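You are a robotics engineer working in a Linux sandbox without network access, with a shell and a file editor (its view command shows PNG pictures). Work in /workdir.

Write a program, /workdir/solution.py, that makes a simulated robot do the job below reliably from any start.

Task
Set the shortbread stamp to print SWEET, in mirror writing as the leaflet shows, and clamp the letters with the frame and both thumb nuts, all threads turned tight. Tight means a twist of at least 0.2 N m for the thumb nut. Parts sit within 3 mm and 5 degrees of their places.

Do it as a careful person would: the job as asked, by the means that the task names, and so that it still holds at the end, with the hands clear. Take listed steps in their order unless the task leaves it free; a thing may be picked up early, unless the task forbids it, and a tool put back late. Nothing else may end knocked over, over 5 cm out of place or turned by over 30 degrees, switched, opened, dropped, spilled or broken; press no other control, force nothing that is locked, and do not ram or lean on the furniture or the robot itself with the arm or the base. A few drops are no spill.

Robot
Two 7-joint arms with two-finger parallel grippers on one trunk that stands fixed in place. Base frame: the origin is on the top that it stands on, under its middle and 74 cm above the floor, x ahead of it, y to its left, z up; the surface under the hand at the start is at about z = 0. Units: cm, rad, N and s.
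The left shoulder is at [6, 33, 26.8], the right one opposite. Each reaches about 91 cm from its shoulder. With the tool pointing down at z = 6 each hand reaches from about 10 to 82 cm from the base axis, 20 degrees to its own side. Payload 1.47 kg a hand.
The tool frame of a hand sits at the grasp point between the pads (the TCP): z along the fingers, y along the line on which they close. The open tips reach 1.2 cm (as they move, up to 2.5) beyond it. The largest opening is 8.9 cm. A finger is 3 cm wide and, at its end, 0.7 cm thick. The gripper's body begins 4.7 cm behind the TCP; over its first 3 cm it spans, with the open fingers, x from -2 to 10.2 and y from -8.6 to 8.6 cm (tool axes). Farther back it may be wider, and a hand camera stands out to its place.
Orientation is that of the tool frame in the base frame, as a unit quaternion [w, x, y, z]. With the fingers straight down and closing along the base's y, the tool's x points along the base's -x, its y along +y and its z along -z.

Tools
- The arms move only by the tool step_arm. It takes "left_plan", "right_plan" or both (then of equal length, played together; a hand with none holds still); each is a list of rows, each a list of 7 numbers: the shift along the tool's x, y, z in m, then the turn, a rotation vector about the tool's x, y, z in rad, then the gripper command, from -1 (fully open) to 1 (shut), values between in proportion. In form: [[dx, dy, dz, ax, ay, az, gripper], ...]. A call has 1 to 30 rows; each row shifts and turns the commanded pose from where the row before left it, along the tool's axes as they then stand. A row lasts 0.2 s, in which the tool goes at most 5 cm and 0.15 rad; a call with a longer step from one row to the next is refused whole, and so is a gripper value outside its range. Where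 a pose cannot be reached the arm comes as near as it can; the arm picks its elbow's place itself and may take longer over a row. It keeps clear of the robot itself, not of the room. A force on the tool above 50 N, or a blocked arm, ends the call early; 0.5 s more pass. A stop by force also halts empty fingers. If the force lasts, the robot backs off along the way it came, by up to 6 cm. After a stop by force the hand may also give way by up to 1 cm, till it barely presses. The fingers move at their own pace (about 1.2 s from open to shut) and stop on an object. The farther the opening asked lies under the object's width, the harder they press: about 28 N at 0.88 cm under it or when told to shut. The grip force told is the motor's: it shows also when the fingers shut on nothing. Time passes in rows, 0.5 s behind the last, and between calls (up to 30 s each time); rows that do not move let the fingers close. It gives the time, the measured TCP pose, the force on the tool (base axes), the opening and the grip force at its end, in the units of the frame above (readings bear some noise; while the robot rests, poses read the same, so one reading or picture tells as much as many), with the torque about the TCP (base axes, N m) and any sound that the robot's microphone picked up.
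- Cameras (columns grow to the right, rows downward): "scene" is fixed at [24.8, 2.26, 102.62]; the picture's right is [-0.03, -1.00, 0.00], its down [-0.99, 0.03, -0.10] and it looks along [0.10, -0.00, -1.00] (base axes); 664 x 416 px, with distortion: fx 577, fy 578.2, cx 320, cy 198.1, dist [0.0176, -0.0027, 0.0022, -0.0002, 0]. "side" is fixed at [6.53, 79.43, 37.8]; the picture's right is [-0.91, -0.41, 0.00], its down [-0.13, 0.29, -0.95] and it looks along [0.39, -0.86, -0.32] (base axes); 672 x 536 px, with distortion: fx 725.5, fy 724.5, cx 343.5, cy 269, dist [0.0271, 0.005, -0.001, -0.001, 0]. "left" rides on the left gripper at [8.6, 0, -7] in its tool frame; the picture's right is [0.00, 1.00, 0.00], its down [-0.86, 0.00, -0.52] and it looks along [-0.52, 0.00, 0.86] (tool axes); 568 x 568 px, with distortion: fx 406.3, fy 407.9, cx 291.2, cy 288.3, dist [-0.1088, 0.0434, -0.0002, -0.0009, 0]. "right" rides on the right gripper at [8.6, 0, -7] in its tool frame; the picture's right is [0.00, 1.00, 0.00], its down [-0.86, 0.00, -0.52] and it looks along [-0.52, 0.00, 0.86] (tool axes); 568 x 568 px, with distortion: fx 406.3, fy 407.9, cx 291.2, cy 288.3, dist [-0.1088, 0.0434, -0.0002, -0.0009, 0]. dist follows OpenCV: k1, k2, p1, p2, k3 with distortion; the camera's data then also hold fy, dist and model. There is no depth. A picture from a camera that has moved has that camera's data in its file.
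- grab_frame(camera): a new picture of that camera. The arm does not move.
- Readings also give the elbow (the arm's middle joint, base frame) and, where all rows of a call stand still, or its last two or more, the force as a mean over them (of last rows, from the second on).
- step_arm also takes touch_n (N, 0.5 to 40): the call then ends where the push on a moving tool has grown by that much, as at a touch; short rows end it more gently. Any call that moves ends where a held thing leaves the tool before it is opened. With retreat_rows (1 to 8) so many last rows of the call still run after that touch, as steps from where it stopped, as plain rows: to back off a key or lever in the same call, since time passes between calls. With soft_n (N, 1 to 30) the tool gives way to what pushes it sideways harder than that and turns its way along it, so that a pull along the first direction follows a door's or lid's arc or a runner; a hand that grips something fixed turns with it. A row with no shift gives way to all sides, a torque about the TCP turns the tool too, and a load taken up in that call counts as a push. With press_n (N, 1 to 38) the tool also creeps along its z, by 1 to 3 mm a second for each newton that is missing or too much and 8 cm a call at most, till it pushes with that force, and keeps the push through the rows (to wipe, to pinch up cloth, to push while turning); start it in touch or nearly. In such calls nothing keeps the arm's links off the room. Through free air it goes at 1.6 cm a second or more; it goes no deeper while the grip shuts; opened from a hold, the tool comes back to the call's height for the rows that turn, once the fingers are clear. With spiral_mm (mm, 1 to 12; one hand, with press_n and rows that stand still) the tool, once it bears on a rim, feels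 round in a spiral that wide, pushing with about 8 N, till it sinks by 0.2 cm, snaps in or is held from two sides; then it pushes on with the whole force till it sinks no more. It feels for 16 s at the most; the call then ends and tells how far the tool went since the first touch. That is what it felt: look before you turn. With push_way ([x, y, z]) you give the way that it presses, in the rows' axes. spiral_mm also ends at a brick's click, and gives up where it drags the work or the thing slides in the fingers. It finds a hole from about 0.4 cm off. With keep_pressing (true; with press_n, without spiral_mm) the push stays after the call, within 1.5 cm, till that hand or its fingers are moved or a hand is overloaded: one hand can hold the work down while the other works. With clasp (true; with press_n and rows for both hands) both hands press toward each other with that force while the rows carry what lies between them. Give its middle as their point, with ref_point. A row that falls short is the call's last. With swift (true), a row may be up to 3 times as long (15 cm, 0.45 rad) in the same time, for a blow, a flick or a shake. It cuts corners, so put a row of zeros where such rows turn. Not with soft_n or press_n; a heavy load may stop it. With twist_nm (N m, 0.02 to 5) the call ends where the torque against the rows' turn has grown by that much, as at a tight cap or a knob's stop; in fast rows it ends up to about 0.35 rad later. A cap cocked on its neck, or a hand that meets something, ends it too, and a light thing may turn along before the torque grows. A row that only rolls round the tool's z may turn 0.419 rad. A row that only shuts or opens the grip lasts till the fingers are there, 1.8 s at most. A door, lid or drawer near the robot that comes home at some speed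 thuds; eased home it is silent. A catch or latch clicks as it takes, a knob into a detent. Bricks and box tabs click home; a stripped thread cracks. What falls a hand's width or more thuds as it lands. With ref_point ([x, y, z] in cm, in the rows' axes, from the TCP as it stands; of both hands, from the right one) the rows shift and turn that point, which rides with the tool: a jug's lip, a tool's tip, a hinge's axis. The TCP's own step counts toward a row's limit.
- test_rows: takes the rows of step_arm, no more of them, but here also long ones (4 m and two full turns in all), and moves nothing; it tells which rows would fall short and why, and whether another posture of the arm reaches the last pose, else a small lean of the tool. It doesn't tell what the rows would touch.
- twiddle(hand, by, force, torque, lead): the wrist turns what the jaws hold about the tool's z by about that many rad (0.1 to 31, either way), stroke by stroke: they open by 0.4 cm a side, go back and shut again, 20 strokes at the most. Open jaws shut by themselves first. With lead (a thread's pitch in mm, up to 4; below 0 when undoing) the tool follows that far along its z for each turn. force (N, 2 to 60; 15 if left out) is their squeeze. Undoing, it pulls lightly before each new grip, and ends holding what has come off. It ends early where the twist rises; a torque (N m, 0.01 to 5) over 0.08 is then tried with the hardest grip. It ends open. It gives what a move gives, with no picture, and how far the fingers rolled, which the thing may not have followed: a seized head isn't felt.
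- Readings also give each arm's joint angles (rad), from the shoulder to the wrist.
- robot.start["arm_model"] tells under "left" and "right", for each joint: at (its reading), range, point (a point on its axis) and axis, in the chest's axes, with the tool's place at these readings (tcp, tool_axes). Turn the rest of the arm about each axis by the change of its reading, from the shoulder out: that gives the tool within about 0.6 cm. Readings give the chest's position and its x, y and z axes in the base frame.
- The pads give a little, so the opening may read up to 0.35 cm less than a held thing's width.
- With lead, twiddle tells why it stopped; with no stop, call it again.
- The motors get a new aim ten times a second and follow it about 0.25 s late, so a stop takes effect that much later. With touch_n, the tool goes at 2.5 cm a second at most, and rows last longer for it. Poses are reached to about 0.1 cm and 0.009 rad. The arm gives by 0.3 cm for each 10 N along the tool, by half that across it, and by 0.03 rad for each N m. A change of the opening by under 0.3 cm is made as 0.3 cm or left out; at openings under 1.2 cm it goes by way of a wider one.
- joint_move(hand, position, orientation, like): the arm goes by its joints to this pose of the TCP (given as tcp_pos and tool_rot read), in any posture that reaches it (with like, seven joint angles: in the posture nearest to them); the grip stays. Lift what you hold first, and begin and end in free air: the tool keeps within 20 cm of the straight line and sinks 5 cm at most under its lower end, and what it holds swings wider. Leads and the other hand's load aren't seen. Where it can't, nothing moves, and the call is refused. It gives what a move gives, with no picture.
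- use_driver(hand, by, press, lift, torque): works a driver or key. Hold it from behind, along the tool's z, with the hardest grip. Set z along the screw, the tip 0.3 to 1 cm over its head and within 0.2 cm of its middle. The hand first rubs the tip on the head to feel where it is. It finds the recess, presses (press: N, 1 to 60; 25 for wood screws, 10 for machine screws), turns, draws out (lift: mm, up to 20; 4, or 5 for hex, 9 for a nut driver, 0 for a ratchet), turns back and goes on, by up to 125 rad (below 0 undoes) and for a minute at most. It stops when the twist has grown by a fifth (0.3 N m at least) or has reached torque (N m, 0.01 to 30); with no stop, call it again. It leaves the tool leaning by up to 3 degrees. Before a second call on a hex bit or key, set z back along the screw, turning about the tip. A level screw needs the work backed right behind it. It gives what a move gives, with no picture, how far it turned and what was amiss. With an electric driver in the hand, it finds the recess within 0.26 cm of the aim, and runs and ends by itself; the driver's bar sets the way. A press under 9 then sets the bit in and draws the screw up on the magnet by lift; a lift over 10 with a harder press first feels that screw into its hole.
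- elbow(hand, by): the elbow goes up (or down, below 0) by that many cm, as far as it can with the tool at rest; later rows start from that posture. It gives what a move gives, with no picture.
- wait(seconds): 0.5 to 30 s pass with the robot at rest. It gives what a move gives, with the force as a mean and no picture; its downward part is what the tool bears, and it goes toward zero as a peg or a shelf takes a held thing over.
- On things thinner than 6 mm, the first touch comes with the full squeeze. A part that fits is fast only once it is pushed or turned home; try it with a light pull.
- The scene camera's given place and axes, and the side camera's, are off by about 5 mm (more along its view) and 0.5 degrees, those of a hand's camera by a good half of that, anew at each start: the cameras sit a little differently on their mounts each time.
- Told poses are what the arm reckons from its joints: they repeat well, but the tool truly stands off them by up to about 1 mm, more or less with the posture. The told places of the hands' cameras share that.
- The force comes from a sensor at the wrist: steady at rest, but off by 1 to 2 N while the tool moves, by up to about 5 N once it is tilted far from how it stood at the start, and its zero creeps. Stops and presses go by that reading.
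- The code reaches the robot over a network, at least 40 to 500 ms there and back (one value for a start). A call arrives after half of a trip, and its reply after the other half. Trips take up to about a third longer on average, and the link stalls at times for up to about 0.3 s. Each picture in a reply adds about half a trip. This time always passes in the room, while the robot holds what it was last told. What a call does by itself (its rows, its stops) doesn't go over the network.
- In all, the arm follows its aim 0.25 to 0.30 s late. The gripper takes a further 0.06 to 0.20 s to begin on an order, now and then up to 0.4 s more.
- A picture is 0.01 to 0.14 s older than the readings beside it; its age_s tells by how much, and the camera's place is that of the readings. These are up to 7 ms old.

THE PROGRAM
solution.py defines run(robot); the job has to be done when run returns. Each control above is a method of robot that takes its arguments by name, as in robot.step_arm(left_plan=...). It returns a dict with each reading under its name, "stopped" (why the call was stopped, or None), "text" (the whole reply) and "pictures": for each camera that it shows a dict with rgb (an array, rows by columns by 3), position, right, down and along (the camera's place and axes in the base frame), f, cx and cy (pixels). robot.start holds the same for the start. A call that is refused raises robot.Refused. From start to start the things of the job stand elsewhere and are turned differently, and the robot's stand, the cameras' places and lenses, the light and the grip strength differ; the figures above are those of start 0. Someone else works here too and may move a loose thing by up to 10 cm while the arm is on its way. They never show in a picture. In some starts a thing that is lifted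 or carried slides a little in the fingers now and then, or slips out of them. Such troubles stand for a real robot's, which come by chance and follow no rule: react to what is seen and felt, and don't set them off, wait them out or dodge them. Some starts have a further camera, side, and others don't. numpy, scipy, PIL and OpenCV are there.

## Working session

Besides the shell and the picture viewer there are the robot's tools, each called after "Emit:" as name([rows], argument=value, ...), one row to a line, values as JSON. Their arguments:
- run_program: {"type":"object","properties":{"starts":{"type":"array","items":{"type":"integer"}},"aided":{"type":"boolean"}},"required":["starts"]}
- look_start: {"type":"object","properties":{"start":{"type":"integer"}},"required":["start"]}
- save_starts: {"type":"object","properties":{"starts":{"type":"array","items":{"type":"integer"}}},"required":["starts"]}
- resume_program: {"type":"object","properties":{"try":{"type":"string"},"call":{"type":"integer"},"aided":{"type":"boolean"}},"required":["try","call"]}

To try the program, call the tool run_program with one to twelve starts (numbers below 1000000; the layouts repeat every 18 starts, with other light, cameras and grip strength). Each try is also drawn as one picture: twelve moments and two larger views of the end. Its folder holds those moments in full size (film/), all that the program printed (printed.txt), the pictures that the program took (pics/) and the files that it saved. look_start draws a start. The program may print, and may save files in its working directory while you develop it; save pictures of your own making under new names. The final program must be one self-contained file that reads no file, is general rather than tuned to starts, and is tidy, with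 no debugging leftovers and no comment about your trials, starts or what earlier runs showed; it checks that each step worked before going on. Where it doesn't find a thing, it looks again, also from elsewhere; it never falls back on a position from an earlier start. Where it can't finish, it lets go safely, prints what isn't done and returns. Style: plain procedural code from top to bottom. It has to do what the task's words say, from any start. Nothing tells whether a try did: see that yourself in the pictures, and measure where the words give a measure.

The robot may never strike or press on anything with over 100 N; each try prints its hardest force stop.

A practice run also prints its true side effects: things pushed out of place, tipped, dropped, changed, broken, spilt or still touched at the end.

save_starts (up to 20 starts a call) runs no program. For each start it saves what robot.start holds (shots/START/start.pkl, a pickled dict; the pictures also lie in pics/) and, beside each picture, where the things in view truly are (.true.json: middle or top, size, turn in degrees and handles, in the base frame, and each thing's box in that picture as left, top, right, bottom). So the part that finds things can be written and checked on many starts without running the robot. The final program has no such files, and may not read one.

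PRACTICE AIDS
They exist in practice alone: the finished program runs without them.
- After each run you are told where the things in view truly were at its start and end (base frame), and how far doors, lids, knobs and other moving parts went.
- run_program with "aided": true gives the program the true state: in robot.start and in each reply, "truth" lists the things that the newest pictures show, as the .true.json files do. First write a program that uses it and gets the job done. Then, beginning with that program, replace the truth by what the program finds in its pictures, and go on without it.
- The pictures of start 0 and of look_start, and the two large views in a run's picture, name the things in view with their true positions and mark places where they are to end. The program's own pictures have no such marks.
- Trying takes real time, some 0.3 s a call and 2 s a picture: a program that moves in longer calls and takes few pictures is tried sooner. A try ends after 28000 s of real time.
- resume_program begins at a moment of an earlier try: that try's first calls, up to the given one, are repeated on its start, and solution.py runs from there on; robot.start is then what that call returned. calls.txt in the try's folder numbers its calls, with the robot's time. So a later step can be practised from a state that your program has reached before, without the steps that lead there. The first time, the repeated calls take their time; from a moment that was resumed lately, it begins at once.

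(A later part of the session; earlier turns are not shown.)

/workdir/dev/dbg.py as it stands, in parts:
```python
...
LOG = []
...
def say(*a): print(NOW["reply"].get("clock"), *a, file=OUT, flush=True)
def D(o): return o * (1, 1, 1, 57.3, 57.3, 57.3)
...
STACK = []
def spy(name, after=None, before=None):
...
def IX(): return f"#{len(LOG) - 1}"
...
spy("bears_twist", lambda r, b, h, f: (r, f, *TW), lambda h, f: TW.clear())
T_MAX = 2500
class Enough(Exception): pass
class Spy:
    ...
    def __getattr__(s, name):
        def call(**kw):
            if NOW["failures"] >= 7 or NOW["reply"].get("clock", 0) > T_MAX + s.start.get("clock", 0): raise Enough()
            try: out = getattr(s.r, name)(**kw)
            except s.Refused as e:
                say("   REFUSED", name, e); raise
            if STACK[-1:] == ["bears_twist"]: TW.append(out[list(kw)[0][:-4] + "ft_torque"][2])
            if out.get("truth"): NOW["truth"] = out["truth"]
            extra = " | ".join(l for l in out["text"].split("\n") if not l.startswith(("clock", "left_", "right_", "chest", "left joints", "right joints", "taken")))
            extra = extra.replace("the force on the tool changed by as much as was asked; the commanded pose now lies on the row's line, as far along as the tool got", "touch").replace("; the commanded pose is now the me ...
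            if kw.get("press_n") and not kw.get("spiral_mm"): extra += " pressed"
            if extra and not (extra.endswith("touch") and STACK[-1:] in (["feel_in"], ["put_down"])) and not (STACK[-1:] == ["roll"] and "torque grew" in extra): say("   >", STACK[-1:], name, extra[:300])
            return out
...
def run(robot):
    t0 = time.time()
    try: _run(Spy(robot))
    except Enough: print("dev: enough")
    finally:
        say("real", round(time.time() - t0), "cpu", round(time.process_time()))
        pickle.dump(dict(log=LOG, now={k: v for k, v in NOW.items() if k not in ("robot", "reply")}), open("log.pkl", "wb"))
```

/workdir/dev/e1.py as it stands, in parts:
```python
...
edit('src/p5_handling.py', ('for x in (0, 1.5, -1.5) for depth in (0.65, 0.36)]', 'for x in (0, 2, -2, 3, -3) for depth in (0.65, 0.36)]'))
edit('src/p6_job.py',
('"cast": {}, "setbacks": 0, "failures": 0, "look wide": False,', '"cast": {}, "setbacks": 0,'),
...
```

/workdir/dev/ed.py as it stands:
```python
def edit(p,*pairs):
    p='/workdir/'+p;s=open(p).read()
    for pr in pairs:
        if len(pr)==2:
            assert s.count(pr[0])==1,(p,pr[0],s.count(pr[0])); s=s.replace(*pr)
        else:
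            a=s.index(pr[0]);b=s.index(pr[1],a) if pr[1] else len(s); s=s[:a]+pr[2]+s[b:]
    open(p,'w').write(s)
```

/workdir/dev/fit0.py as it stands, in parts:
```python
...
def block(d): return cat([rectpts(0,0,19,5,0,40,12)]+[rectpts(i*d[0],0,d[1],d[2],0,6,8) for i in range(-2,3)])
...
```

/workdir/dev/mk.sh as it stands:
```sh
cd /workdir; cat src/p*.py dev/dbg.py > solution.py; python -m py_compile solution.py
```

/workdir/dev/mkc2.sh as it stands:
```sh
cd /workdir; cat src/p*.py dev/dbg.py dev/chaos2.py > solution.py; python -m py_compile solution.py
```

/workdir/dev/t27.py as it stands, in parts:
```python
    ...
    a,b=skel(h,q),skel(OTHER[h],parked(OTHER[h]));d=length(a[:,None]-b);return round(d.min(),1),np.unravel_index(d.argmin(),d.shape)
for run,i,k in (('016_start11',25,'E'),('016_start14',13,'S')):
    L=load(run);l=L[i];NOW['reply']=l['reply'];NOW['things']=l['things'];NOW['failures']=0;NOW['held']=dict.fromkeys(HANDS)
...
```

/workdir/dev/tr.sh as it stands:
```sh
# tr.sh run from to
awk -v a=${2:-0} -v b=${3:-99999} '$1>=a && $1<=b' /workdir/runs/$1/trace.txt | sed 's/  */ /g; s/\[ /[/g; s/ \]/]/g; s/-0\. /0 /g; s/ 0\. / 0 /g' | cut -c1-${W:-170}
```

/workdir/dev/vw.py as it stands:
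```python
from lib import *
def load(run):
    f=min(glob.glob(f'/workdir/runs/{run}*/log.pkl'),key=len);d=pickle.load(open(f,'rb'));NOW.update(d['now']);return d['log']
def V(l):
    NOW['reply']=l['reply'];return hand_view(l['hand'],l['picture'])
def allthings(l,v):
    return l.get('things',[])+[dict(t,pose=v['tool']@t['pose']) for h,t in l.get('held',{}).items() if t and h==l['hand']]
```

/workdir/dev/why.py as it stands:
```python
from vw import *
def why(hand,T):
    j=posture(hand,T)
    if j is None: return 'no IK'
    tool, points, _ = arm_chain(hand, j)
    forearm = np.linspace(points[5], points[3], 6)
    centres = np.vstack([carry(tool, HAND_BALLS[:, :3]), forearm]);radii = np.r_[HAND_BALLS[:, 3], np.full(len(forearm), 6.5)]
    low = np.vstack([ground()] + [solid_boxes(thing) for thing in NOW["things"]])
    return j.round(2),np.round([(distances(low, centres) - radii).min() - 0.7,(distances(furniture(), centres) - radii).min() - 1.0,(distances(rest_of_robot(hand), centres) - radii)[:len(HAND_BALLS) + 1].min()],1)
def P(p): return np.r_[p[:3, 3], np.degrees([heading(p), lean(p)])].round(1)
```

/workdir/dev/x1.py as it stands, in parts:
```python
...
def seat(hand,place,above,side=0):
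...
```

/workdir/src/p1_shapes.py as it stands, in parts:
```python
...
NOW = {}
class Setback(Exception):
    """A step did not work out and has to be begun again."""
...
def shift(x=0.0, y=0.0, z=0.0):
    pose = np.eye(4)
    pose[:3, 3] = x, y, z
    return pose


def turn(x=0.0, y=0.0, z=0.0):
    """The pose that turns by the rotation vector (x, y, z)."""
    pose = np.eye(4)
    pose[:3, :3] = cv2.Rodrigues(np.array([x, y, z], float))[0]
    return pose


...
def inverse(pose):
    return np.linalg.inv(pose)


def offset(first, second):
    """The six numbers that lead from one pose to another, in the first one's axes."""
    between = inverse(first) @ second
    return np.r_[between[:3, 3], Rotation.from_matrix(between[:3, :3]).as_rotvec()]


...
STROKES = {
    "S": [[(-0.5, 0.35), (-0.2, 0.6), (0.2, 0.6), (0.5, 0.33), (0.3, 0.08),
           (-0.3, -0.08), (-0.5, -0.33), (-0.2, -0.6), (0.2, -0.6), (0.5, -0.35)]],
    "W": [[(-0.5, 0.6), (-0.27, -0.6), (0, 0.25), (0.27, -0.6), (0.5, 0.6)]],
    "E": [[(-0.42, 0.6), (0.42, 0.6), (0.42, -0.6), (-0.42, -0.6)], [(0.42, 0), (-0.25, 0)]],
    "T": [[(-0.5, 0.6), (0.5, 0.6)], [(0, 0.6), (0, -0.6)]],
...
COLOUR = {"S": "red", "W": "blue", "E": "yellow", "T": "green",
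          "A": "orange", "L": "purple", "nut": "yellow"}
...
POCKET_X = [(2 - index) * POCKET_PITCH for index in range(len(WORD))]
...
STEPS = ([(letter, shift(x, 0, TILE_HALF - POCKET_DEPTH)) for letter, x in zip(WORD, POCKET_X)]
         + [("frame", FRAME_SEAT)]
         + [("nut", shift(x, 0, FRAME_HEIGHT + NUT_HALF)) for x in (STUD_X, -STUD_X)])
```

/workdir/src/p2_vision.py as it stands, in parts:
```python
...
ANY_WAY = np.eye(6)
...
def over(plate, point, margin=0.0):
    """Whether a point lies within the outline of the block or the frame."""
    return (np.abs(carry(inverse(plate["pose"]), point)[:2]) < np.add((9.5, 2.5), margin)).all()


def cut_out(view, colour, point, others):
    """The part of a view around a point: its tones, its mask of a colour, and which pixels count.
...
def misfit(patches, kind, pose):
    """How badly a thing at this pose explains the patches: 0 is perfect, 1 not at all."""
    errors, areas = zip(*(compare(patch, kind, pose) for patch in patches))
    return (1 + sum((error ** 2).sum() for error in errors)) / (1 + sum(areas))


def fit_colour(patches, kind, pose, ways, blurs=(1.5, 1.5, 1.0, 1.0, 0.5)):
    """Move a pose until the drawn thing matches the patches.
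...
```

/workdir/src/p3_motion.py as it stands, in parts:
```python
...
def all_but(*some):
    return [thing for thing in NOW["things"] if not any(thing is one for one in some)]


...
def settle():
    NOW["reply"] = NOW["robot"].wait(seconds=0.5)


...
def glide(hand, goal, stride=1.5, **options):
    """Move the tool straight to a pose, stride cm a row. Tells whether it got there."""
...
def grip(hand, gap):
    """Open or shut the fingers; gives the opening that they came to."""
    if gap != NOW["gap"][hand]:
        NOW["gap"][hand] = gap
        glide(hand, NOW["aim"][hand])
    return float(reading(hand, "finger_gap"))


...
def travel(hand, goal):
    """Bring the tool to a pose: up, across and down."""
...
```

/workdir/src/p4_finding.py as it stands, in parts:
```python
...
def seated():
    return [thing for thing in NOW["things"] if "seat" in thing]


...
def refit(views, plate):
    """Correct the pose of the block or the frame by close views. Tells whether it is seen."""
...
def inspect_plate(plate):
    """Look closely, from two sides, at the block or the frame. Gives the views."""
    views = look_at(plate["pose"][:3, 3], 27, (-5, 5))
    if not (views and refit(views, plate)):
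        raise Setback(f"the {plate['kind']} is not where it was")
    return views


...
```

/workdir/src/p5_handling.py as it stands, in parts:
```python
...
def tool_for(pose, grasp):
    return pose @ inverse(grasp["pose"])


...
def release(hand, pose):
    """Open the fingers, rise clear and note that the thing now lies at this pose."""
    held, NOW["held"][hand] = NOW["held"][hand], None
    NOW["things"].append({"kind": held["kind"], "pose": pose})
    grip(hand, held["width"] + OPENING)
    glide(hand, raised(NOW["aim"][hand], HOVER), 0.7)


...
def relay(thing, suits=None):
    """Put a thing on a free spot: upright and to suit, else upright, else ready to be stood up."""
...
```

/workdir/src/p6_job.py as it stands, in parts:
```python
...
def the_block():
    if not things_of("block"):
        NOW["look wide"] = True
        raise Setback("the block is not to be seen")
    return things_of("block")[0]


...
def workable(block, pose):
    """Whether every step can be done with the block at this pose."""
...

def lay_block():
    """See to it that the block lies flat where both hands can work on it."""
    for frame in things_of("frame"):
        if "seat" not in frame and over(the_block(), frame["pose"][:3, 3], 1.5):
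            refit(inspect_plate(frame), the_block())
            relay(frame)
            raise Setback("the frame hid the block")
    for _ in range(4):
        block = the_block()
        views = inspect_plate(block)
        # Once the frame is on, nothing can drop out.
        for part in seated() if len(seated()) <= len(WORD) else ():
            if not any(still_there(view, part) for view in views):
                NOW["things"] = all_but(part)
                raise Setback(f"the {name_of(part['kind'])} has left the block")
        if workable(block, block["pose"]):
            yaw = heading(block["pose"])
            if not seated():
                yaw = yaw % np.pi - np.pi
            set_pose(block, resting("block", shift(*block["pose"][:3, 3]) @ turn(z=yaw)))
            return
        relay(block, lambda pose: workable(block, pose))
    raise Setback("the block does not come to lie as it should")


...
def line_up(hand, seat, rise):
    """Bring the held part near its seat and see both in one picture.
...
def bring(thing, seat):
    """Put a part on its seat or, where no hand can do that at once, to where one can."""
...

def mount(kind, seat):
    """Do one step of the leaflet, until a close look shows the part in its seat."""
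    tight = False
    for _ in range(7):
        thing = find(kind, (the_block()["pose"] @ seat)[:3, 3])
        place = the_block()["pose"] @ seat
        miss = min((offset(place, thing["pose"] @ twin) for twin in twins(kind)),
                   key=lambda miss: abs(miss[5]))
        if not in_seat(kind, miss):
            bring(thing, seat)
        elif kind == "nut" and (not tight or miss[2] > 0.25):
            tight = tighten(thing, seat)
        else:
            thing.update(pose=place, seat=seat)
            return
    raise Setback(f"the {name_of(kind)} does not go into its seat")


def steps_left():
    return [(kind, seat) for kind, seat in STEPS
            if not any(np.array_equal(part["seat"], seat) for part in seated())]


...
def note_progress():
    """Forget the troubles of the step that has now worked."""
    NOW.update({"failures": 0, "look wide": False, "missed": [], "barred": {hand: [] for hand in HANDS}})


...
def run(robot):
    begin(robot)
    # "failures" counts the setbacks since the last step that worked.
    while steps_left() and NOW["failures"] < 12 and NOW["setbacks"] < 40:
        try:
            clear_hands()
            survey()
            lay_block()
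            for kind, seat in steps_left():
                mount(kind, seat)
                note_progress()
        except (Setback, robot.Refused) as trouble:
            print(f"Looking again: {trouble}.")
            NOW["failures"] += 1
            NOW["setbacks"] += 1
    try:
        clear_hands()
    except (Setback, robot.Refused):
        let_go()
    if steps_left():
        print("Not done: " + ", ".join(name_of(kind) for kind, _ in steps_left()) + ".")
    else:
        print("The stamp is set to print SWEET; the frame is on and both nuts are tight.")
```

View /workdir/runs/025_start749/film.png

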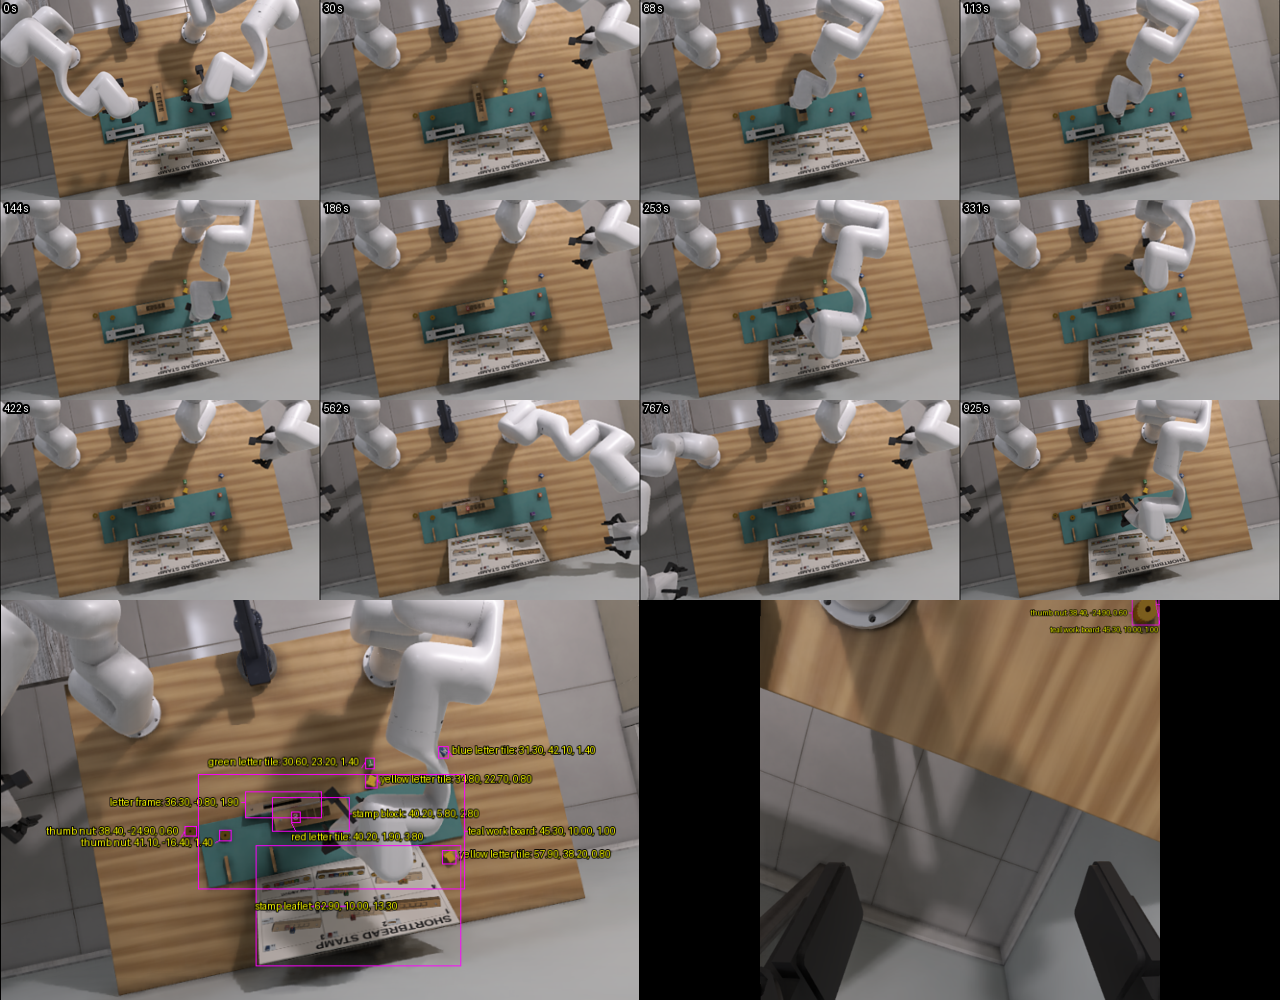

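```bash
cd /workdir && python -c "
import cv2
im=cv2.imread('runs/025_start738/film.png');cv2.imwrite('dev/m1.png',im[600:])"; cat runs/0{16,17,18,20,22,23}*/printed.txt | grep Looking | sed -E 's/ [SWET] tile/ tile/; s/drop [SWET]/drop tile/' | sort | uniq -c | sort -rn; cd dev; for s in 740 742 744 747 752 754; do W=120 sh tr.sh 025_start$s | grep -E 'take .*frame gap 1|draw_clear [TF]|SETBACK' ; done | cut -c1-110
```

```text
     48 Looking again: dev drop tile.
     31 Looking again: the fingers cannot get at the frame.
     29 Looking again: dev drop nut.
     24 Looking again: the tile has moved.
     24 Looking again: dev drop frame.
     21 Looking again: the tile slipped out of the fingers.
     20 Looking again: the nut slipped out of the fingers.
     16 Looking again: no tile is to be seen.
     12 Looking again: the frame slipped out of the fingers.
      8 Looking again: the left hand finds no free way.
      7 Looking again: dev drop block.
      6 Looking again: the right hand was stopped on its way.
      5 Looking again: the fingers cannot get at the block.
      4 Looking again: the tile is not where it was.
      4 Looking again: the tile has left the block.
      4 Looking again: the fingers met something on their way down.
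      4 Looking again: no frame is to be seen.
      3 Looking again: the right hand finds no free way.
      3 Looking again: the nut did not find its seat.
      3 Looking again: the fingers cannot get at the nut.
      3 Looking again: the block is not where it was.
      2 Looking again: the tile has slid in the fingers.
      2 Looking again: the nut has moved.
      2 Looking again: the frame hid the block.
      2 Looking again: the fingers did not shut on the frame as they should.
      2 Looking again: the fingers cannot get at the tile.
      2 Looking again: the block slipped out of the fingers.
      1 Looking again: something is in the way on the free spot.
295.6 take left frame gap 1.32 24.6 [1.5 1.57 2.55] q7 2.005
314.5 SETBACK lay_block the frame hid the block
525.6 draw_clear True block [42.24 9.92 3.2 -90.05 0.] [array([39.08, 5.85, 5.71]), array([25.98, -52.02, 28.0
525.6 SETBACK lay_block/relay the fingers cannot get at the frame
637.8 take left frame gap 1.28 26.1 [3. 1.56 2.14] q7 1.986
654.8 SETBACK lay_block the frame hid the block
755.1 SETBACK take/sight the frame is not where it was
980.4 take left frame gap 1.28 22.7 [3. 1.6 2.01] q7 1.983
571.3 SETBACK lay_block the frame hid the block
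835.6 SETBACK lay_block the frame hid the block
289.1 draw_clear True block [42.75 10.12 3.2 -89.39 0.] [array([37.32, 2.1 , 5.71]), array([26. , -51.99, 28.0
289.1 SETBACK lay_block/relay the fingers cannot get at the frame
381.5 draw_clear True block [41.03 9.38 3.2 -109.41 0.] [array([34.73, 4.16, 5.66]), array([25.99, -52.03, 27.
381.5 SETBACK lay_block/relay the fingers cannot get at the block
701.1 take right frame gap 1.19 25.9 [0. 1.6 2.16] q7 -1.159
874.3 take right frame gap 1.19 24.0 [0. 1.6 2.16] q7 -1.206
318.7 take left frame gap 1.19 24.0 [0. 1.6 2.16] q7 1.754
339.0 SETBACK lay_block the frame hid the block
572.7 take left frame gap 1.32 27.7 [0. 1.58 2.53] q7 1.787
592.0 SETBACK lay_block the frame hid the block
843.2 take left frame gap 1.27 25.6 [3. 1.59 2.07] q7 1.833
865.9 SETBACK lay_block the frame hid the block
403.1 SETBACK find no frame is to be seen
542.4 SETBACK find/inspect_plate the frame is not where it was
688.4 take left frame gap 1.27 26.5 [3. -1.56 2.14] q7 -2.772
712.1 SETBACK lay_block the frame hid the block
1005.0 take left frame gap 1.2 27.8 [0. 1.6 2.16] q7 1.881
1022.2 SETBACK lay_block the frame hid the block
1244.0 take left frame gap 1.27 27.0 [3. 1.61 1.99] q7 1.997
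1260.7 SETBACK lay_block the frame hid the block
288.1 take left frame gap 1.2 23.8 [-1.5 -1.6 2.16] q7 -2.29
311.4 SETBACK lay_block the frame hid the block
410.8 SETBACK take/sight the frame is not where it was
626.4 take left frame gap 1.28 25.8 [3. 1.62 1.92] q7 1.991
640.9 SETBACK lay_block the frame hid the block
860.4 take left frame gap 1.2 25.7 [0. 1.6 2.16] q7 2.389
```

View /workdir/dev/m1.png

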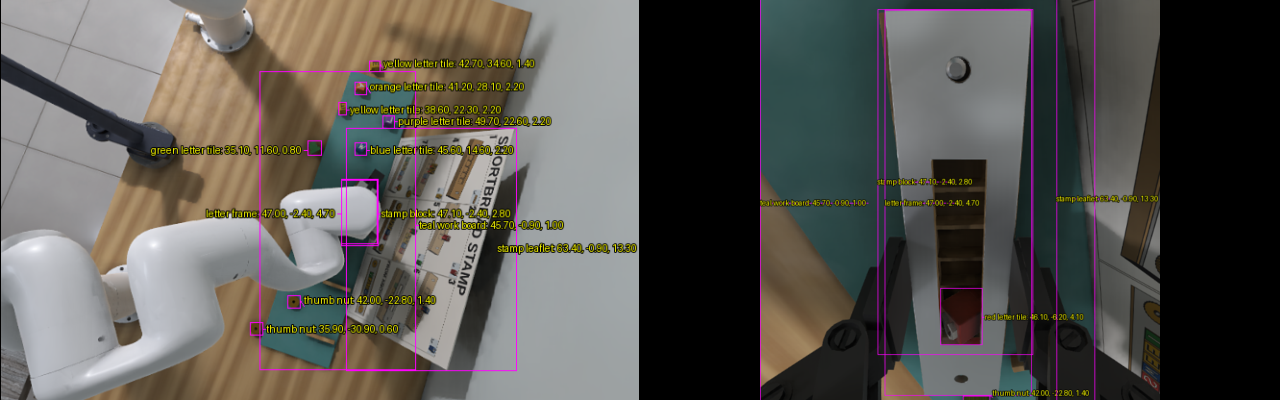

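```bash
cd /workdir && for f in $(grep -l 'has left the block' runs/0*/printed.txt); do echo $f; grep -B3 -A3 'has left the block' $f | cut -c15-; tail -1 $f; done | head -60
```

```text
runs/014_start2/printed.txt
 the E tile has moved.
 the S tile has left the block.
 the S tile slipped out of the fingers.

dev: enough
runs/016_start3/printed.txt
 the E tile slipped out of the fingers.
 no E tile is to be seen.
 the frame slipped out of the fingers.
 the S tile has left the block.
 no S tile is to be seen.
 no S tile is to be seen.
et to print SWEET; the frame is on and both nuts are tight.
The stamp is set to print SWEET; the frame is on and both nuts are tight.
runs/017_start545/printed.txt
 the fingers did not shut on the frame as they should.
 the fingers met something on their way down.
 the S tile has left the block.
 the W tile has left the block.
 the E tile has left the block.

dev: enough
```

```bash
cd /workdir/dev && cat > e13.py <<'E'
from ed import edit
edit('src/p6_job.py',
('''def lay_block():''','''def check_letters(views):
    """Count a letter as loose again unless these views show it standing in its pocket."""
    if any(part["kind"] == "frame" for part in seated()):
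        return
    for part in seated():
        kind, place = part["kind"], part["pose"]
        patches = [cut_out(view, COLOUR[kind], place[:3, 3], all_but(part)) for view in views]
        pose = fit_colour(patches, kind, place, ANY_WAY)
        if misfit(patches, kind, pose) > 0.3 or not in_seat(kind, offset(place, pose)):
            del part["seat"]


def lay_block():'''),
('''        views = inspect_plate(block)
        # Once the frame''','''        if workable(block, block["pose"]):''','''        check_letters(inspect_plate(block))
'''),
('''def mount(kind, seat):''','''def go_back_to(seat):
    """Take out the letters that follow an inner pocket; the fingers need one side of it free."""
    for part in sorted(seated(), key=lambda part: part["seat"][0, 3]):
        if part["seat"][0, 3] < seat[0, 3] < POCKET_X[0]:
            del part["seat"]
            relay(part)


def mount(kind, seat):'''),
('''        if not in_seat(kind, miss):
            bring(thing, seat)
''','''        if not in_seat(kind, miss):
            if kind in STROKES and (NOW["failures"] > 1 or not over(the_block(), thing["pose"][:3, 3])):
                go_back_to(seat)
            bring(thing, seat)
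'''),
('''            for kind, seat in steps_left():
                mount(kind, seat)
''','''            while steps_left():
                mount(*steps_left()[0])
'''))
edit('dev/dbg.py',
('TW = []\n','''spy("go_back_to")
_in_seat = in_seat
def in_seat(kind, miss):
    r = _in_seat(kind, miss)
    if STACK[-1:] == ["check_letters"]: say("   letter", kind, r, D(miss))
    return r
spy("check_letters", lambda r, b, v: (IX(), b, len(seated())), lambda v: len(seated()))
TW = []
'''),
('''        pickle.dump(dict(log=LOG, now={k: v for k, v in NOW.items() if k not in ("robot", "reply")}), open("log.pkl", "wb"))''',
'''        for l in LOG: l["picture"] = dict(l["picture"], rgb=cv2.imencode(".jpg", l["picture"]["rgb"], [1, 99, cv2.IMWRITE_JPEG_SAMPLING_FACTOR, 0x111111])[1])
        pickle.dump(dict(log=LOG, now={k: v for k, v in NOW.items() if k not in ("robot", "reply")}), open("log.pkl", "wb"))'''),
('NOW["failures"] >= 7','NOW["failures"] >= F_MAX'),('T_MAX = 2500','T_MAX, F_MAX = 2500, 7'))
edit('dev/vw.py',("NOW.update(d['now']);return d['log']","""NOW.update(d['now'])
    for l in d['log']:
        if l['picture']['rgb'].ndim<3: l['picture']['rgb']=cv2.imdecode(l['picture']['rgb'],1)
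    return d['log']"""))
E
python e13.py; sed -n '/^def lay_block/,/^def direct_way/p' ../src/p6_job.py; cat > t44.py <<'E'
from why import *
for run in ('016_start11','017_start554','018_start550','015_start13','010_start6'):
    L=load(run);note_progress()
    for i,l in enumerate(L):
        if l['tag'].endswith('inspect_plate') and L[i-1]['tag']==l['tag'] and 'things' in l and any('seat' in t for t in l['things']) and 'lay_block' in l['tag']:
            NOW['things']=[dict(t) for t in l['things']];NOW['held']=l['held'];vs=[V(L[i-1]),V(l)];refit(vs,the_block())
            for part in seated():
                kind,place=part['kind'],part['pose']
                if kind not in STROKES: continue
                ps=[cut_out(v,COLOUR[kind],place[:3,3],all_but(part)) for v in vs];p=fit_colour(ps,kind,place,ANY_WAY)
                print(run,i,kind,round(misfit(ps,kind,p),2),offset(place,p).round(2),in_seat(kind,offset(place,p)))
E
python t44.py 2>&1 | tail -30
```

```text
def lay_block():
    """See to it that the block lies flat where both hands can work on it."""
    for frame in things_of("frame"):
        if "seat" not in frame and over(the_block(), frame["pose"][:3, 3], 1.5):
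            refit(inspect_plate(frame), the_block())
            relay(frame)
            raise Setback("the frame hid the block")
    for _ in range(4):
        block = the_block()
        check_letters(inspect_plate(block))
        if workable(block, block["pose"]):
            yaw = heading(block["pose"])
            if not seated():
                yaw = yaw % np.pi - np.pi
            set_pose(block, resting("block", shift(*block["pose"][:3, 3]) @ turn(z=yaw)))
            return
        relay(block, lambda pose: workable(block, pose))
    raise Setback("the block does not come to lie as it should")


def direct_way(thing, pose, seat):
Traceback (most recent call last):
  File "/workdir/dev/t44.py", line 5, in <module>
    if l['tag'].endswith('inspect_plate') and L[i-1]['tag']==l['tag'] and 'things' in l and any('seat' in t for t in l['things']) and 'lay_block' in l['tag']:
       ~^^^^^^^
KeyError: 'tag'
```

```bash
cd /workdir/dev && cat > chaos2.py <<'E'


# ---- development only: a crooked letter, a pocket between two letters, a frame leaning on the near side
RNG = np.random.default_rng()
DROPS = []
STEPS[:] = [STEPS[i] for i in (0, 1, 3, 4, 2, 5)]
_insert = insert
def insert(hand, seat):
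    held = NOW["held"][hand]; b = the_block()["pose"]
    if held["kind"] == "W" and not DROPS:
        DROPS.append(1); a = RNG.uniform(2, 4.3); r = RNG.uniform(0.3, 0.7)
        tool = line_up(hand, seat, 0.8)
        glide(hand, b @ shift(r * np.cos(a), r * np.sin(a), 1.0) @ inverse(b) @ tool, 0.3)
        release(hand, b @ seat); NOW["things"][-1]["seat"] = seat
        raise Setback("dev crooked W")
    if held["kind"] == "frame" and len(DROPS) < 3:
        DROPS.append(1)
        far = -np.sign(b[0, 1]); a = RNG.uniform(0, 0.3) * (RNG.random() < 0.3)
        pose = b @ shift(RNG.uniform(7, 10) if a else RNG.uniform(-7, 7), far * RNG.uniform(3.0, 3.6), 2.7) @ turn(z=-far * a)
        travel(hand, tool_for(pose, held))
        NOW["held"][hand] = None
        grip(hand, held["width"] + 1.0); settle(); note_progress()
        raise Setback("dev drop frame")
    return _insert(hand, seat)
T_MAX, F_MAX = 2000, 4
E
sh mkc2.sh
```

```text
(no output)
```

Emit:
run_program(starts=[749,752,757,759,763,764], aided=true)

```text
start 749: the program ran to its end; ended at 1487 s after 722 calls; force stops 0; side effects: none; picture: runs/026_start749/film.png
truly, at the start (base frame, cm): stamp block middle [38.3, 8.4, 2.8], turned -1.0 degrees; red letter tile middle [45.3, 23.1, 2.2], turned 58.0 degrees; blue letter tile middle [31.3, 42.1, 1.4], turned 129.0 degrees; yellow letter tile middle [57.9, 38.2, 0.8], turned 61.0 degrees; yellow letter tile middle [34.8, 22.7, 0.8], turned 142.0 degrees; green letter tile middle [30.6, 23.2, 1.4], turned -89.0 degrees; letter frame middle [49.5, -11.5, 2.3], turned -90.0 degrees; thumb nut middle [41.1, -16.4, 1.4], turned 7.0 degrees; thumb nut middle [38.4, -24.9, 0.6], turned 158.0 degrees; purple letter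 tile middle [49.3, 33.5, 2.2], turned 0.0 degrees; orange letter tile middle [40.8, 39.0, 2.2], turned -90.0 degrees; teal work board middle [45.3, 10.0, 1.0], turned -90.0 degrees; stamp leaflet middle [62.9, 10.0, 13.3], turned -90.0 degrees
truly, at the end (base frame, cm): stamp block middle [40.2, 5.8, 2.8], turned -90.0 degrees; red letter tile middle [40.3, 1.9, 3.8], turned 90.0 degrees; blue letter tile middle [40.3, 3.8, 3.8], turned -90.0 degrees; yellow letter tile middle [40.2, 7.7, 3.8], turned -91.0 degrees; yellow letter tile middle [40.2, 5.8, 3.8], turned -90.0 degrees; green letter tile middle [40.2, 9.7, 3.8], turned -90.0 degrees; letter frame middle [40.2, 5.8, 3.5], turned -90.0 degrees; thumb nut middle [41.1, -16.4, 1.4], turned 7.0 degrees; thumb nut middle [38.4, -24.9, 0.6], turned 158.0 degrees; orange letter tile middle [40.8, 39.0, 2.2], turned -90.0 degrees; purple letter tile middle [49.3, 33.5, 2.2], turned 0.0 degrees
Looking again: the W tile slipped out of the fingers.
Looking again: no T tile is to be seen.
Looking again: dev drop frame.
Looking again: the fingers cannot get at the frame.
Looking again: dev drop frame.
Looking again: the fingers cannot get at the frame.
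The stamp is set to print SWEET; the frame is on and both nuts are tight.

start 752: the program ran to its end; ended at 2001 s after 875 calls; force stops 0; side effects: none; picture: runs/026_start752/film.png
truly, at the start (base frame, cm): stamp block middle [30.8, 18.4, 2.5], turned -85.0 degrees; red letter tile middle [27.5, 39.1, 1.4], turned -140.0 degrees; blue letter tile middle [41.0, 50.6, 2.2], turned -132.0 degrees; yellow letter tile middle [27.4, 43.8, 1.4], turned -126.0 degrees; yellow letter tile middle [28.7, 41.4, 0.8], turned 174.0 degrees; green letter tile middle [38.7, 24.1, 2.2], turned -126.0 degrees; letter frame middle [44.5, -1.5, 2.3], turned -90.0 degrees; thumb nut middle [37.9, 13.6, 1.4], turned 129.0 degrees; thumb nut middle [39.4, 5.4, 1.4], turned -172.0 degrees; stamp leaflet middle [57.9, 20.0, 13.3], turned -90.0 degrees; teal work board middle [40.3, 20.0, 1.0], turned -90.0 degrees; orange letter tile middle [35.8, 49.0, 2.2], turned -90.0 degrees; purple letter tile middle [44.3, 43.5, 2.2], turned 0.0 degrees
truly, at the end (base frame, cm): stamp block middle [28.3, 15.9, 2.0], turned -90.0 degrees; red letter tile middle [28.3, 12.0, 3.0], turned 90.0 degrees; blue letter tile middle [28.3, 13.9, 3.0], turned -90.0 degrees; yellow letter tile middle [28.3, 15.9, 3.0], turned -90.0 degrees; yellow letter tile middle [28.3, 17.9, 3.0], turned -90.0 degrees; green letter tile middle [28.3, 19.8, 3.0], turned -90.0 degrees; letter frame middle [23.9, 20.9, 1.4], turned -90.0 degrees; thumb nut middle [37.9, 13.6, 1.4], turned 129.0 degrees; thumb nut middle [39.4, 5.4, 1.4], turned -172.0 degrees; teal work board middle [40.3, 20.0, 1.0], turned -90.0 degrees; purple letter tile middle [44.3, 43.5, 2.2], turned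 0.0 degrees; orange letter tile middle [35.8, 49.0, 2.2], turned -90.0 degrees; stamp leaflet middle [57.9, 20.0, 13.3], turned -90.0 degrees
Looking again: dev crooked W.
Looking again: the W tile is not where it was.
Looking again: the W tile slipped out of the fingers.
Looking again: the E tile slipped out of the fingers.
Looking again: dev drop frame.
Looking again: dev drop frame.
Looking again: the fingers cannot get at the block.
Looking again: the fingers cannot get at the frame.
dev: enough

start 757: the program ran to its end; ended at 2019 s after 722 calls; force stops 0; side effects: none; picture: runs/026_start757/film.png
truly, at the start (base frame, cm): stamp block middle [39.7, 13.3, 2.8], turned 74.0 degrees; red letter tile middle [50.4, 51.3, 2.2], turned 115.0 degrees; blue letter tile middle [32.9, 38.0, 1.4], turned -158.0 degrees; yellow letter tile middle [31.1, 22.5, 1.4], turned 31.0 degrees; yellow letter tile middle [39.4, 45.5, 2.2], turned 120.0 degrees; green letter tile middle [40.9, 60.7, 1.4], turned -83.0 degrees; letter frame middle [49.5, -1.5, 2.3], turned -90.0 degrees; thumb nut middle [48.6, 16.1, 1.4], turned 20.0 degrees; thumb nut middle [42.1, -0.5, 1.4], turned 143.0 degrees; orange letter tile middle [40.8, 49.0, 2.2], turned -90.0 degrees; purple letter tile middle [49.3, 43.5, 2.2], turned 0.0 degrees; stamp leaflet middle [62.9, 20.0, 13.3], turned -90.0 degrees; teal work board middle [45.3, 20.0, 1.0], turned -90.0 degrees
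truly, at the end (base frame, cm): stamp block middle [40.3, 16.1, 2.8], turned 90.0 degrees; red letter tile middle [40.2, 12.1, 3.8], turned 90.0 degrees; blue letter tile middle [40.2, 13.9, 4.5], turned -90.0 degrees; yellow letter tile middle [31.1, 22.5, 1.4], turned 31.0 degrees; yellow letter tile middle [39.4, 45.5, 2.2], turned 120.0 degrees; green letter tile middle [40.9, 60.7, 1.4], turned -83.0 degrees; letter frame middle [49.5, -1.5, 2.3], turned -90.0 degrees; thumb nut middle [48.6, 16.1, 1.4], turned 20.0 degrees; thumb nut middle [42.1, -0.5, 1.4], turned 143.0 degrees; orange letter tile middle [40.8, 49.0, 2.2], turned -90.0 degrees; purple letter tile middle [49.3, 43.5, 2.2], turned 0.0 degrees
Looking again: dev crooked W.
Looking again: the fingers cannot get at the W tile.
Looking again: the fingers cannot get at the W tile.
Looking again: the W tile is not where it was.
Looking again: the fingers did not shut on the W tile as they should.
Looking again: the fingers cannot get at the W tile.
Looking again: the fingers did not shut on the W tile as they should.
Looking again: the fingers cannot get at the W tile.
Looking again: the fingers cannot get at the W tile.
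Looking again: the fingers cannot get at the W tile.
Looking again: the fingers cannot get at the W tile.
Looking again: the fingers cannot get at the W tile.
Looking again: the fingers cannot get at the W tile.
Looking again: the fingers did not shut on the W tile as they should.
Looking again: the W tile is not where it was.
Looking again: the fingers cannot get at the W tile.
Looking again: the fingers cannot get at the W tile.
Looking again: the fingers cannot get at the W tile.
dev: enough

start 759: the program ran to its end; ended at 1755 s after 783 calls; force stops 0; side effects: none; picture: runs/026_start759/film.png
truly, at the start (base frame, cm): stamp block middle [36.7, 7.4, 2.7], turned -41.0 degrees; red letter tile middle [41.8, 18.3, 2.2], turned 11.0 degrees; blue letter tile middle [39.0, 48.0, 1.4], turned -118.0 degrees; yellow letter tile middle [48.9, 56.3, 1.4], turned 13.0 degrees; yellow letter tile middle [32.0, 39.4, 1.4], turned -72.0 degrees; green letter tile middle [32.9, 33.7, 1.4], turned -40.0 degrees; letter frame middle [49.6, -8.5, 2.3], turned -91.0 degrees; thumb nut middle [49.0, 12.7, 1.4], turned -135.0 degrees; thumb nut middle [36.1, -15.6, 1.0], turned -172.0 degrees; stamp leaflet middle [63.2, 12.8, 13.3], turned -91.0 degrees; teal work board middle [45.6, 13.1, 1.0], turned -91.0 degrees; orange letter tile middle [41.5, 42.1, 2.2], turned -91.0 degrees; purple letter tile middle [49.9, 36.5, 2.2], turned -1.0 degrees
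truly, at the end (base frame, cm): 
Looking again: dev crooked W.
Looking again: the W tile slipped out of the fingers.
Looking again: the E tile is not where it was.
Looking again: dev drop frame.
Looking again: dev drop frame.
Looking again: no frame is to be seen.
Looking again: the frame is not where it was.
Looking again: the frame slipped out of the fingers.
dev: enough

start 763: the program ran to its end; ended at 1405 s after 565 calls; force stops 0; side effects: none; picture: runs/026_start763/film.png
truly, at the start (base frame, cm): stamp block middle [36.0, 15.3, 2.7], turned 27.0 degrees; red letter tile middle [30.5, 39.9, 1.4], turned 174.0 degrees; blue letter tile middle [52.7, 43.2, 2.2], turned -105.0 degrees; yellow letter tile middle [35.9, 50.7, 1.4], turned 2.0 degrees; yellow letter tile middle [47.8, 49.7, 1.4], turned 170.0 degrees; green letter tile middle [30.0, 29.3, 1.4], turned -166.0 degrees; letter frame middle [49.5, -6.5, 2.3], turned -90.0 degrees; thumb nut middle [44.4, -7.0, 1.4], turned -80.0 degrees; thumb nut middle [49.5, 11.8, 1.4], turned 137.0 degrees; orange letter tile middle [40.8, 44.0, 2.2], turned -90.0 degrees; purple letter tile middle [49.3, 38.5, 2.2], turned 0.0 degrees; teal work board middle [45.3, 15.0, 1.0], turned -90.0 degrees; stamp leaflet middle [62.9, 15.0, 13.3], turned -90.0 degrees
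truly, at the end (base frame, cm): stamp block middle [40.4, 10.7, 2.8], turned 90.0 degrees; red letter tile middle [40.4, 6.8, 3.8], turned 90.0 degrees; blue letter tile middle [40.4, 8.7, 3.8], turned -90.0 degrees; yellow letter tile middle [40.4, 10.7, 3.8], turned -90.0 degrees; yellow letter tile middle [40.4, 12.7, 3.8], turned -90.0 degrees; green letter tile middle [40.4, 14.6, 3.8], turned -91.0 degrees; letter frame middle [36.7, 1.2, 2.0], turned -86.0 degrees; thumb nut middle [44.4, -7.0, 1.4], turned -80.0 degrees; thumb nut middle [49.5, 11.8, 1.4], turned 137.0 degrees; teal work board middle [45.3, 15.0, 1.0], turned -90.0 degrees; stamp leaflet middle [62.9, 15.0, 13.3], turned -90.0 degrees; purple letter tile middle [49.3, 38.5, 2.2], turned 0.0 degrees; orange letter tile middle [40.8, 44.0, 2.2], turned -90.0 degrees
Looking again: dev crooked W.
Looking again: dev drop frame.
Looking again: no frame is to be seen.
Looking again: no frame is to be seen.
Looking again: no frame is to be seen.
dev: enough

start 764: the program ran to its end; ended at 1401 s after 629 calls; force stops 0; side effects: none; picture: runs/026_start764/film.png
truly, at the start (base frame, cm): stamp block middle [36.2, 11.2, 2.7], turned 5.0 degrees; red letter tile middle [34.2, 24.9, 1.4], turned -124.0 degrees; blue letter tile middle [34.2, 47.2, 1.4], turned -113.0 degrees; yellow letter tile middle [49.9, 49.2, 2.2], turned 5.0 degrees; yellow letter tile middle [41.1, 21.8, 2.2], turned -160.0 degrees; green letter tile middle [32.3, 30.6, 1.4], turned -160.0 degrees; letter frame middle [49.5, -1.5, 2.3], turned -90.0 degrees; thumb nut middle [45.8, 19.7, 1.4], turned -40.0 degrees; thumb nut middle [43.2, -11.7, 1.4], turned -166.0 degrees; purple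 letter tile middle [49.3, 43.5, 2.2], turned 0.0 degrees; orange letter tile middle [40.8, 49.0, 2.2], turned -90.0 degrees; teal work board middle [45.3, 20.0, 1.0], turned -90.0 degrees; stamp leaflet middle [62.9, 20.0, 13.3], turned -90.0 degrees
truly, at the end (base frame, cm): stamp block middle [33.3, 7.8, 2.0], turned 90.0 degrees; red letter tile middle [33.3, 3.8, 3.0], turned -90.0 degrees; blue letter tile middle [33.3, 5.8, 3.0], turned -90.0 degrees; yellow letter tile middle [33.3, 7.8, 3.0], turned -90.0 degrees; yellow letter tile middle [33.3, 9.8, 3.0], turned -90.0 degrees; green letter tile middle [33.3, 11.6, 3.0], turned -90.0 degrees; letter frame middle [33.3, 7.8, 2.7], turned -90.0 degrees; thumb nut middle [45.8, 19.7, 1.4], turned -40.0 degrees; thumb nut middle [43.2, -11.7, 1.4], turned -166.0 degrees; orange letter tile middle [40.8, 49.0, 2.2], turned -90.0 degrees; purple letter tile middle [49.3, 43.5, 2.2], turned 0.0 degrees
Looking again: dev crooked W.
Looking again: the fingers cannot get at the W tile.
Looking again: dev drop frame.
Looking again: dev drop frame.
The stamp is set to print SWEET; the frame is on and both nuts are tight.
```

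```bash
cd /workdir/dev; echo == 757; W=150 sh tr.sh 026_start757 200 800 | grep -v -E ' track |survey|inspect_plate' | head -48; echo == 752; W=170 sh tr.sh 026_start752 1600 | grep -v -E ' track |letter ' | head -22; echo == 759;  W=170 sh tr.sh 026_start759 1300 | grep -v -E ' track |letter ' | head -22; echo; cat ../runs/026*/trace.txt | grep -E 'check_letters #' | awk '{print $4,$5}' | sort | uniq -c
```

```text
== 757
214.6 find #16 S [40.2 12.3 3.9 -90. 0.7] 0.10 False [-0.07 0.17 0.09]
231.4 find #18 W [32.9 38.1 1.4 -157.7 0.] 0.08 True 
242.3 sight #19 [0.01 0.08 0 0. 0 -0.23]
250.9 take left W gap 1.8 25.8 [-0.8 0 2.38] q7 0.192
257.9 check_hold #20 [0.02 0 -0.01 -0.01 -1.15 0.05]
337.4 letter W False [-0.04 -0.05 0.15 -8.74 4.14 3.71]
337.4 check_letters #27 2 0
345.1 find #29 S [40.2 12.2 3.9 88.3 2.1] 0.27 False [-0.05 -0.08 0.1]
361.8 find #31 W [40.2 14.2 2.9 -87.2 8.2] 0.18 False [-0.11 0.02 -0.92]
361.8 draw_clear False W [40.18 14.24 2.86 -87.24 8.15] [array([43.08, 21.68, 12.03]), array([26.03, -52.01, 27.98])]
361.8 draw_clear False block [40.28 16.18 3.17 -89.94 0.] [array([43.08, 21.68, 12.03]), array([26.03, -52.01, 27.98])]
361.8 SETBACK relay the fingers cannot get at the W tile
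453.7 letter S True [-0.02 -0.08 0.17 -0.86 0.74 -0.68]
453.7 check_letters #38 1 1
468.0 find #40 W [40.2 14.4 2.9 92.7 5.3] 0.25 False [-0.16 0.15 -0.91]
468.0 draw_clear False W [40.25 14.39 2.89 92.67 5.27] [array([43.46, 21.1 , 12.39]), array([26.02, -52.01, 27.97])]
468.0 draw_clear False block [40.28 16.18 3.19 -89.93 0.] [array([43.46, 21.1 , 12.39]), array([26.02, -52.01, 27.97])]
468.0 SETBACK relay the fingers cannot get at the W tile
547.8 letter S True [0.03 -0.06 -0.01 -1.48 0.46 0.03]
547.8 check_letters #47 1 1
556.5 find #49 W [40.1 13.8 4.3 -87.5 32.3] 0.29 False [-0.15 -0.44 0.48]
571.9 SETBACK relay/take/sight the W tile is not where it was
642.4 check_letters #57 1 0
651.3 find #59 S [40.3 12.2 4. 89.1 2.4] 0.32 False [-0.03 -0.07 0.19]
665.7 find #61 W [40.3 13.9 4.1 -87.1 12.3] 0.18 False [-0.05 -0.31 0.24]
682.0 sight #62 [-0.15 -0.09 -0.04 0.34 0.4 -2.39]
688.5 SETBACK relay/take the fingers did not shut on the W tile as they should
761.5 check_letters #69 1 0
770.0 find #71 S [40.2 12.2 3.9 -91.5 2.3] 0.31 False [-0.05 -0.08 0.14]
786.0 find #73 W [39.9 14.3 3.4 90.6 86.3] 0.07 False [-0.37 0.02 -0.38]
786.0 draw_clear False W [39.94 14.25 3.43 90.57 86.27] [array([44.57, 20.97, 12.12]), array([26. , -52.02, 27.97])]
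786.0 SETBACK relay the fingers cannot get at the W tile
== 752
1600.0 survey #137 block [28.1 16. 2.4 -90.1 0.] 0.00; frame [23.1 17.9 0.5 -91.3 0.] 0.00; L [44.2 43.5 2.2 0.1 0.] 0.05; A [35.6 49. 2.2 -91. 0.] 0.17; nut [37.8 13.7 1
1621.0 inspect_plate #139 block [28.19 15.93 2.4 -90.07 0.]
1621.0 check_letters #139 5 5
1628.3 inspect_plate #141 frame [23.11 17.77 0.5 -91.43 0.]
1628.3 find #141 frame [23.1 17.8 0.5 -91.4 0.] 0.00 None 
1651.7 sight #142 [-0.01 0.06 -0.01 0 0 0.03]
1660.4 take left frame gap 1.2 27.0 [3. 1.6 2.16] q7 2.412
1666.0 check_hold #143 [0.01 -0.01 -0.04 -0.24 -0.09 0.06]
1675.5 put_down left [37.15 30. 1.3 -89.86 0.]
1686.4 inspect_plate #145 frame [37.13 30.06 1.3 -89.72 0.]
1686.4 find #145 frame [37.1 30.1 1.3 -89.7 0.] 0.00 None 
1701.6 sight #146 [0.08 0.07 -0.03 0 0 -0.01]
1710.3 take left frame gap 4.39 26.2 [0. 0 2.01] q7 1.669
1756.5 survey #151 block [28.1 15.9 2.4 -90.2 0.] 0.00; frame [23.6 20.9 1.6 -90.2 34.] 0.00; nut [37.8 13.6 1.4 -2. 0.] 0.06; L [44.2 43.5 2.2 1.4 0.] 0.09; A [35.6 49.1
1779.4 inspect_plate #153 block [28.23 15.9 2.32 -90.39 3.13]
1779.4 check_letters #153 5 4
1779.4 draw_clear False block [28.23 15.9 2.32 -90.39 3.13] [array([30.39, 22.63, 19.57]), array([25.95, -51.99, 28.])]
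1779.4 SETBACK lay_block/relay the fingers cannot get at the block
1825.5 survey #158 block [28.1 15.9 2.3 -90.2 0.] 0.00; frame [23.7 21. 1.7 -90. 34.] 0.00; nut [37.8 13.8 1.4 -8.8 0.] 0.04; L [44.2 43.6 2.2 1.3 0.] 0.08; A [35.6 49.2 
1846.8 inspect_plate #160 block [28.17 15.95 2.4 -90.12 0.]
1846.8 check_letters #160 4 4
1855.0 find #162 E [28.3 17.9 3.2 -89.8 2.1] 0.12 False [0.08 0.04 0.16]
== 759
1311.8 survey #113 block [40. 3.3 3.2 -88.8 0.] 0.00; frame [32.4 8.7 0.5 -89.3 0.] 0.00; L [49.9 36.6 2.2 -0.4 0.] 0.05; A [41.4 42.1 2.2 -91.2 0.] 0.10; nut [49. 12.8 1
1333.3 inspect_plate #115 block [40.01 3.24 3.2 -88.8 0.]
1333.3 check_letters #115 5 5
1340.3 inspect_plate #117 frame [32.49 8.77 0.5 -89.37 0.]
1340.3 find #117 frame [32.5 8.8 0.5 -89.4 0.] 0.00 None 
1361.4 sight #118 [0.06 0.04 -0.05 0 0 0.02]
1369.8 take left frame gap 4.4 26.2 [0. 0 2.01] q7 2.318
1425.7 survey #123 block [40. 3.3 3.1 -88.9 0.] 0.00; L [49.9 36.6 2.2 -1.5 0.] 0.05; A [41.4 42.1 2.2 -90.9 0.] 0.08; nut [49. 12.9 1.4 -4.2 0.] 0.03; nut [36.2 -15. 1.8
1451.5 inspect_plate #125 block [40.02 3.25 3.2 -88.82 0.]
1451.5 check_letters #125 5 5
1451.5 SETBACK find no frame is to be seen
1537.0 survey #140 block [40.1 3.3 3.1 -89.4 3.2] 0.00; frame [19. -57.9 1.5 -58.8 96.3] 0.00; L [49.8 36.5 2.2 0.3 0.] 0.04; A [41.3 42.1 2.2 -90.2 0.] 0.10; nut [48.9 1
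1563.3 inspect_plate #142 block [40. 3.23 3.2 -88.82 0.]
1563.3 check_letters #142 5 5
1578.1 SETBACK find/inspect_plate the frame is not where it was
1680.2 survey #159 block [40.2 3.3 3.3 -89.5 0.] 0.00; frame [35.9 10.1 2.9 -88.4 52.6] 0.00; L [49.9 36.6 2.2 -0.6 0.] 0.04; A [41.4 42.2 2.2 -90.6 0.] 0.12; nut [49.2 1
1720.0 inspect_plate #161 block [40.03 3.24 3.15 -88.8 0.94]
1720.0 check_letters #161 5 5
1727.5 inspect_plate #163 frame [35.81 10.06 1.93 -88.77 51.87]
1727.5 find #163 frame [35.8 10.1 1.9 -88.8 51.9] 0.00 None 
1744.0 sight #164 [0.05 0.14 -0.03 0 0. 0.33]
1752.6 take left frame gap 1.2 26.1 [0. -1.6 2.16] q7 -2.058

     12 0 0
     11 1 0
     10 1 1
      2 2 0
      3 2 1
      3 3 3
      1 4 4
      3 5 4
     13 5 5
```

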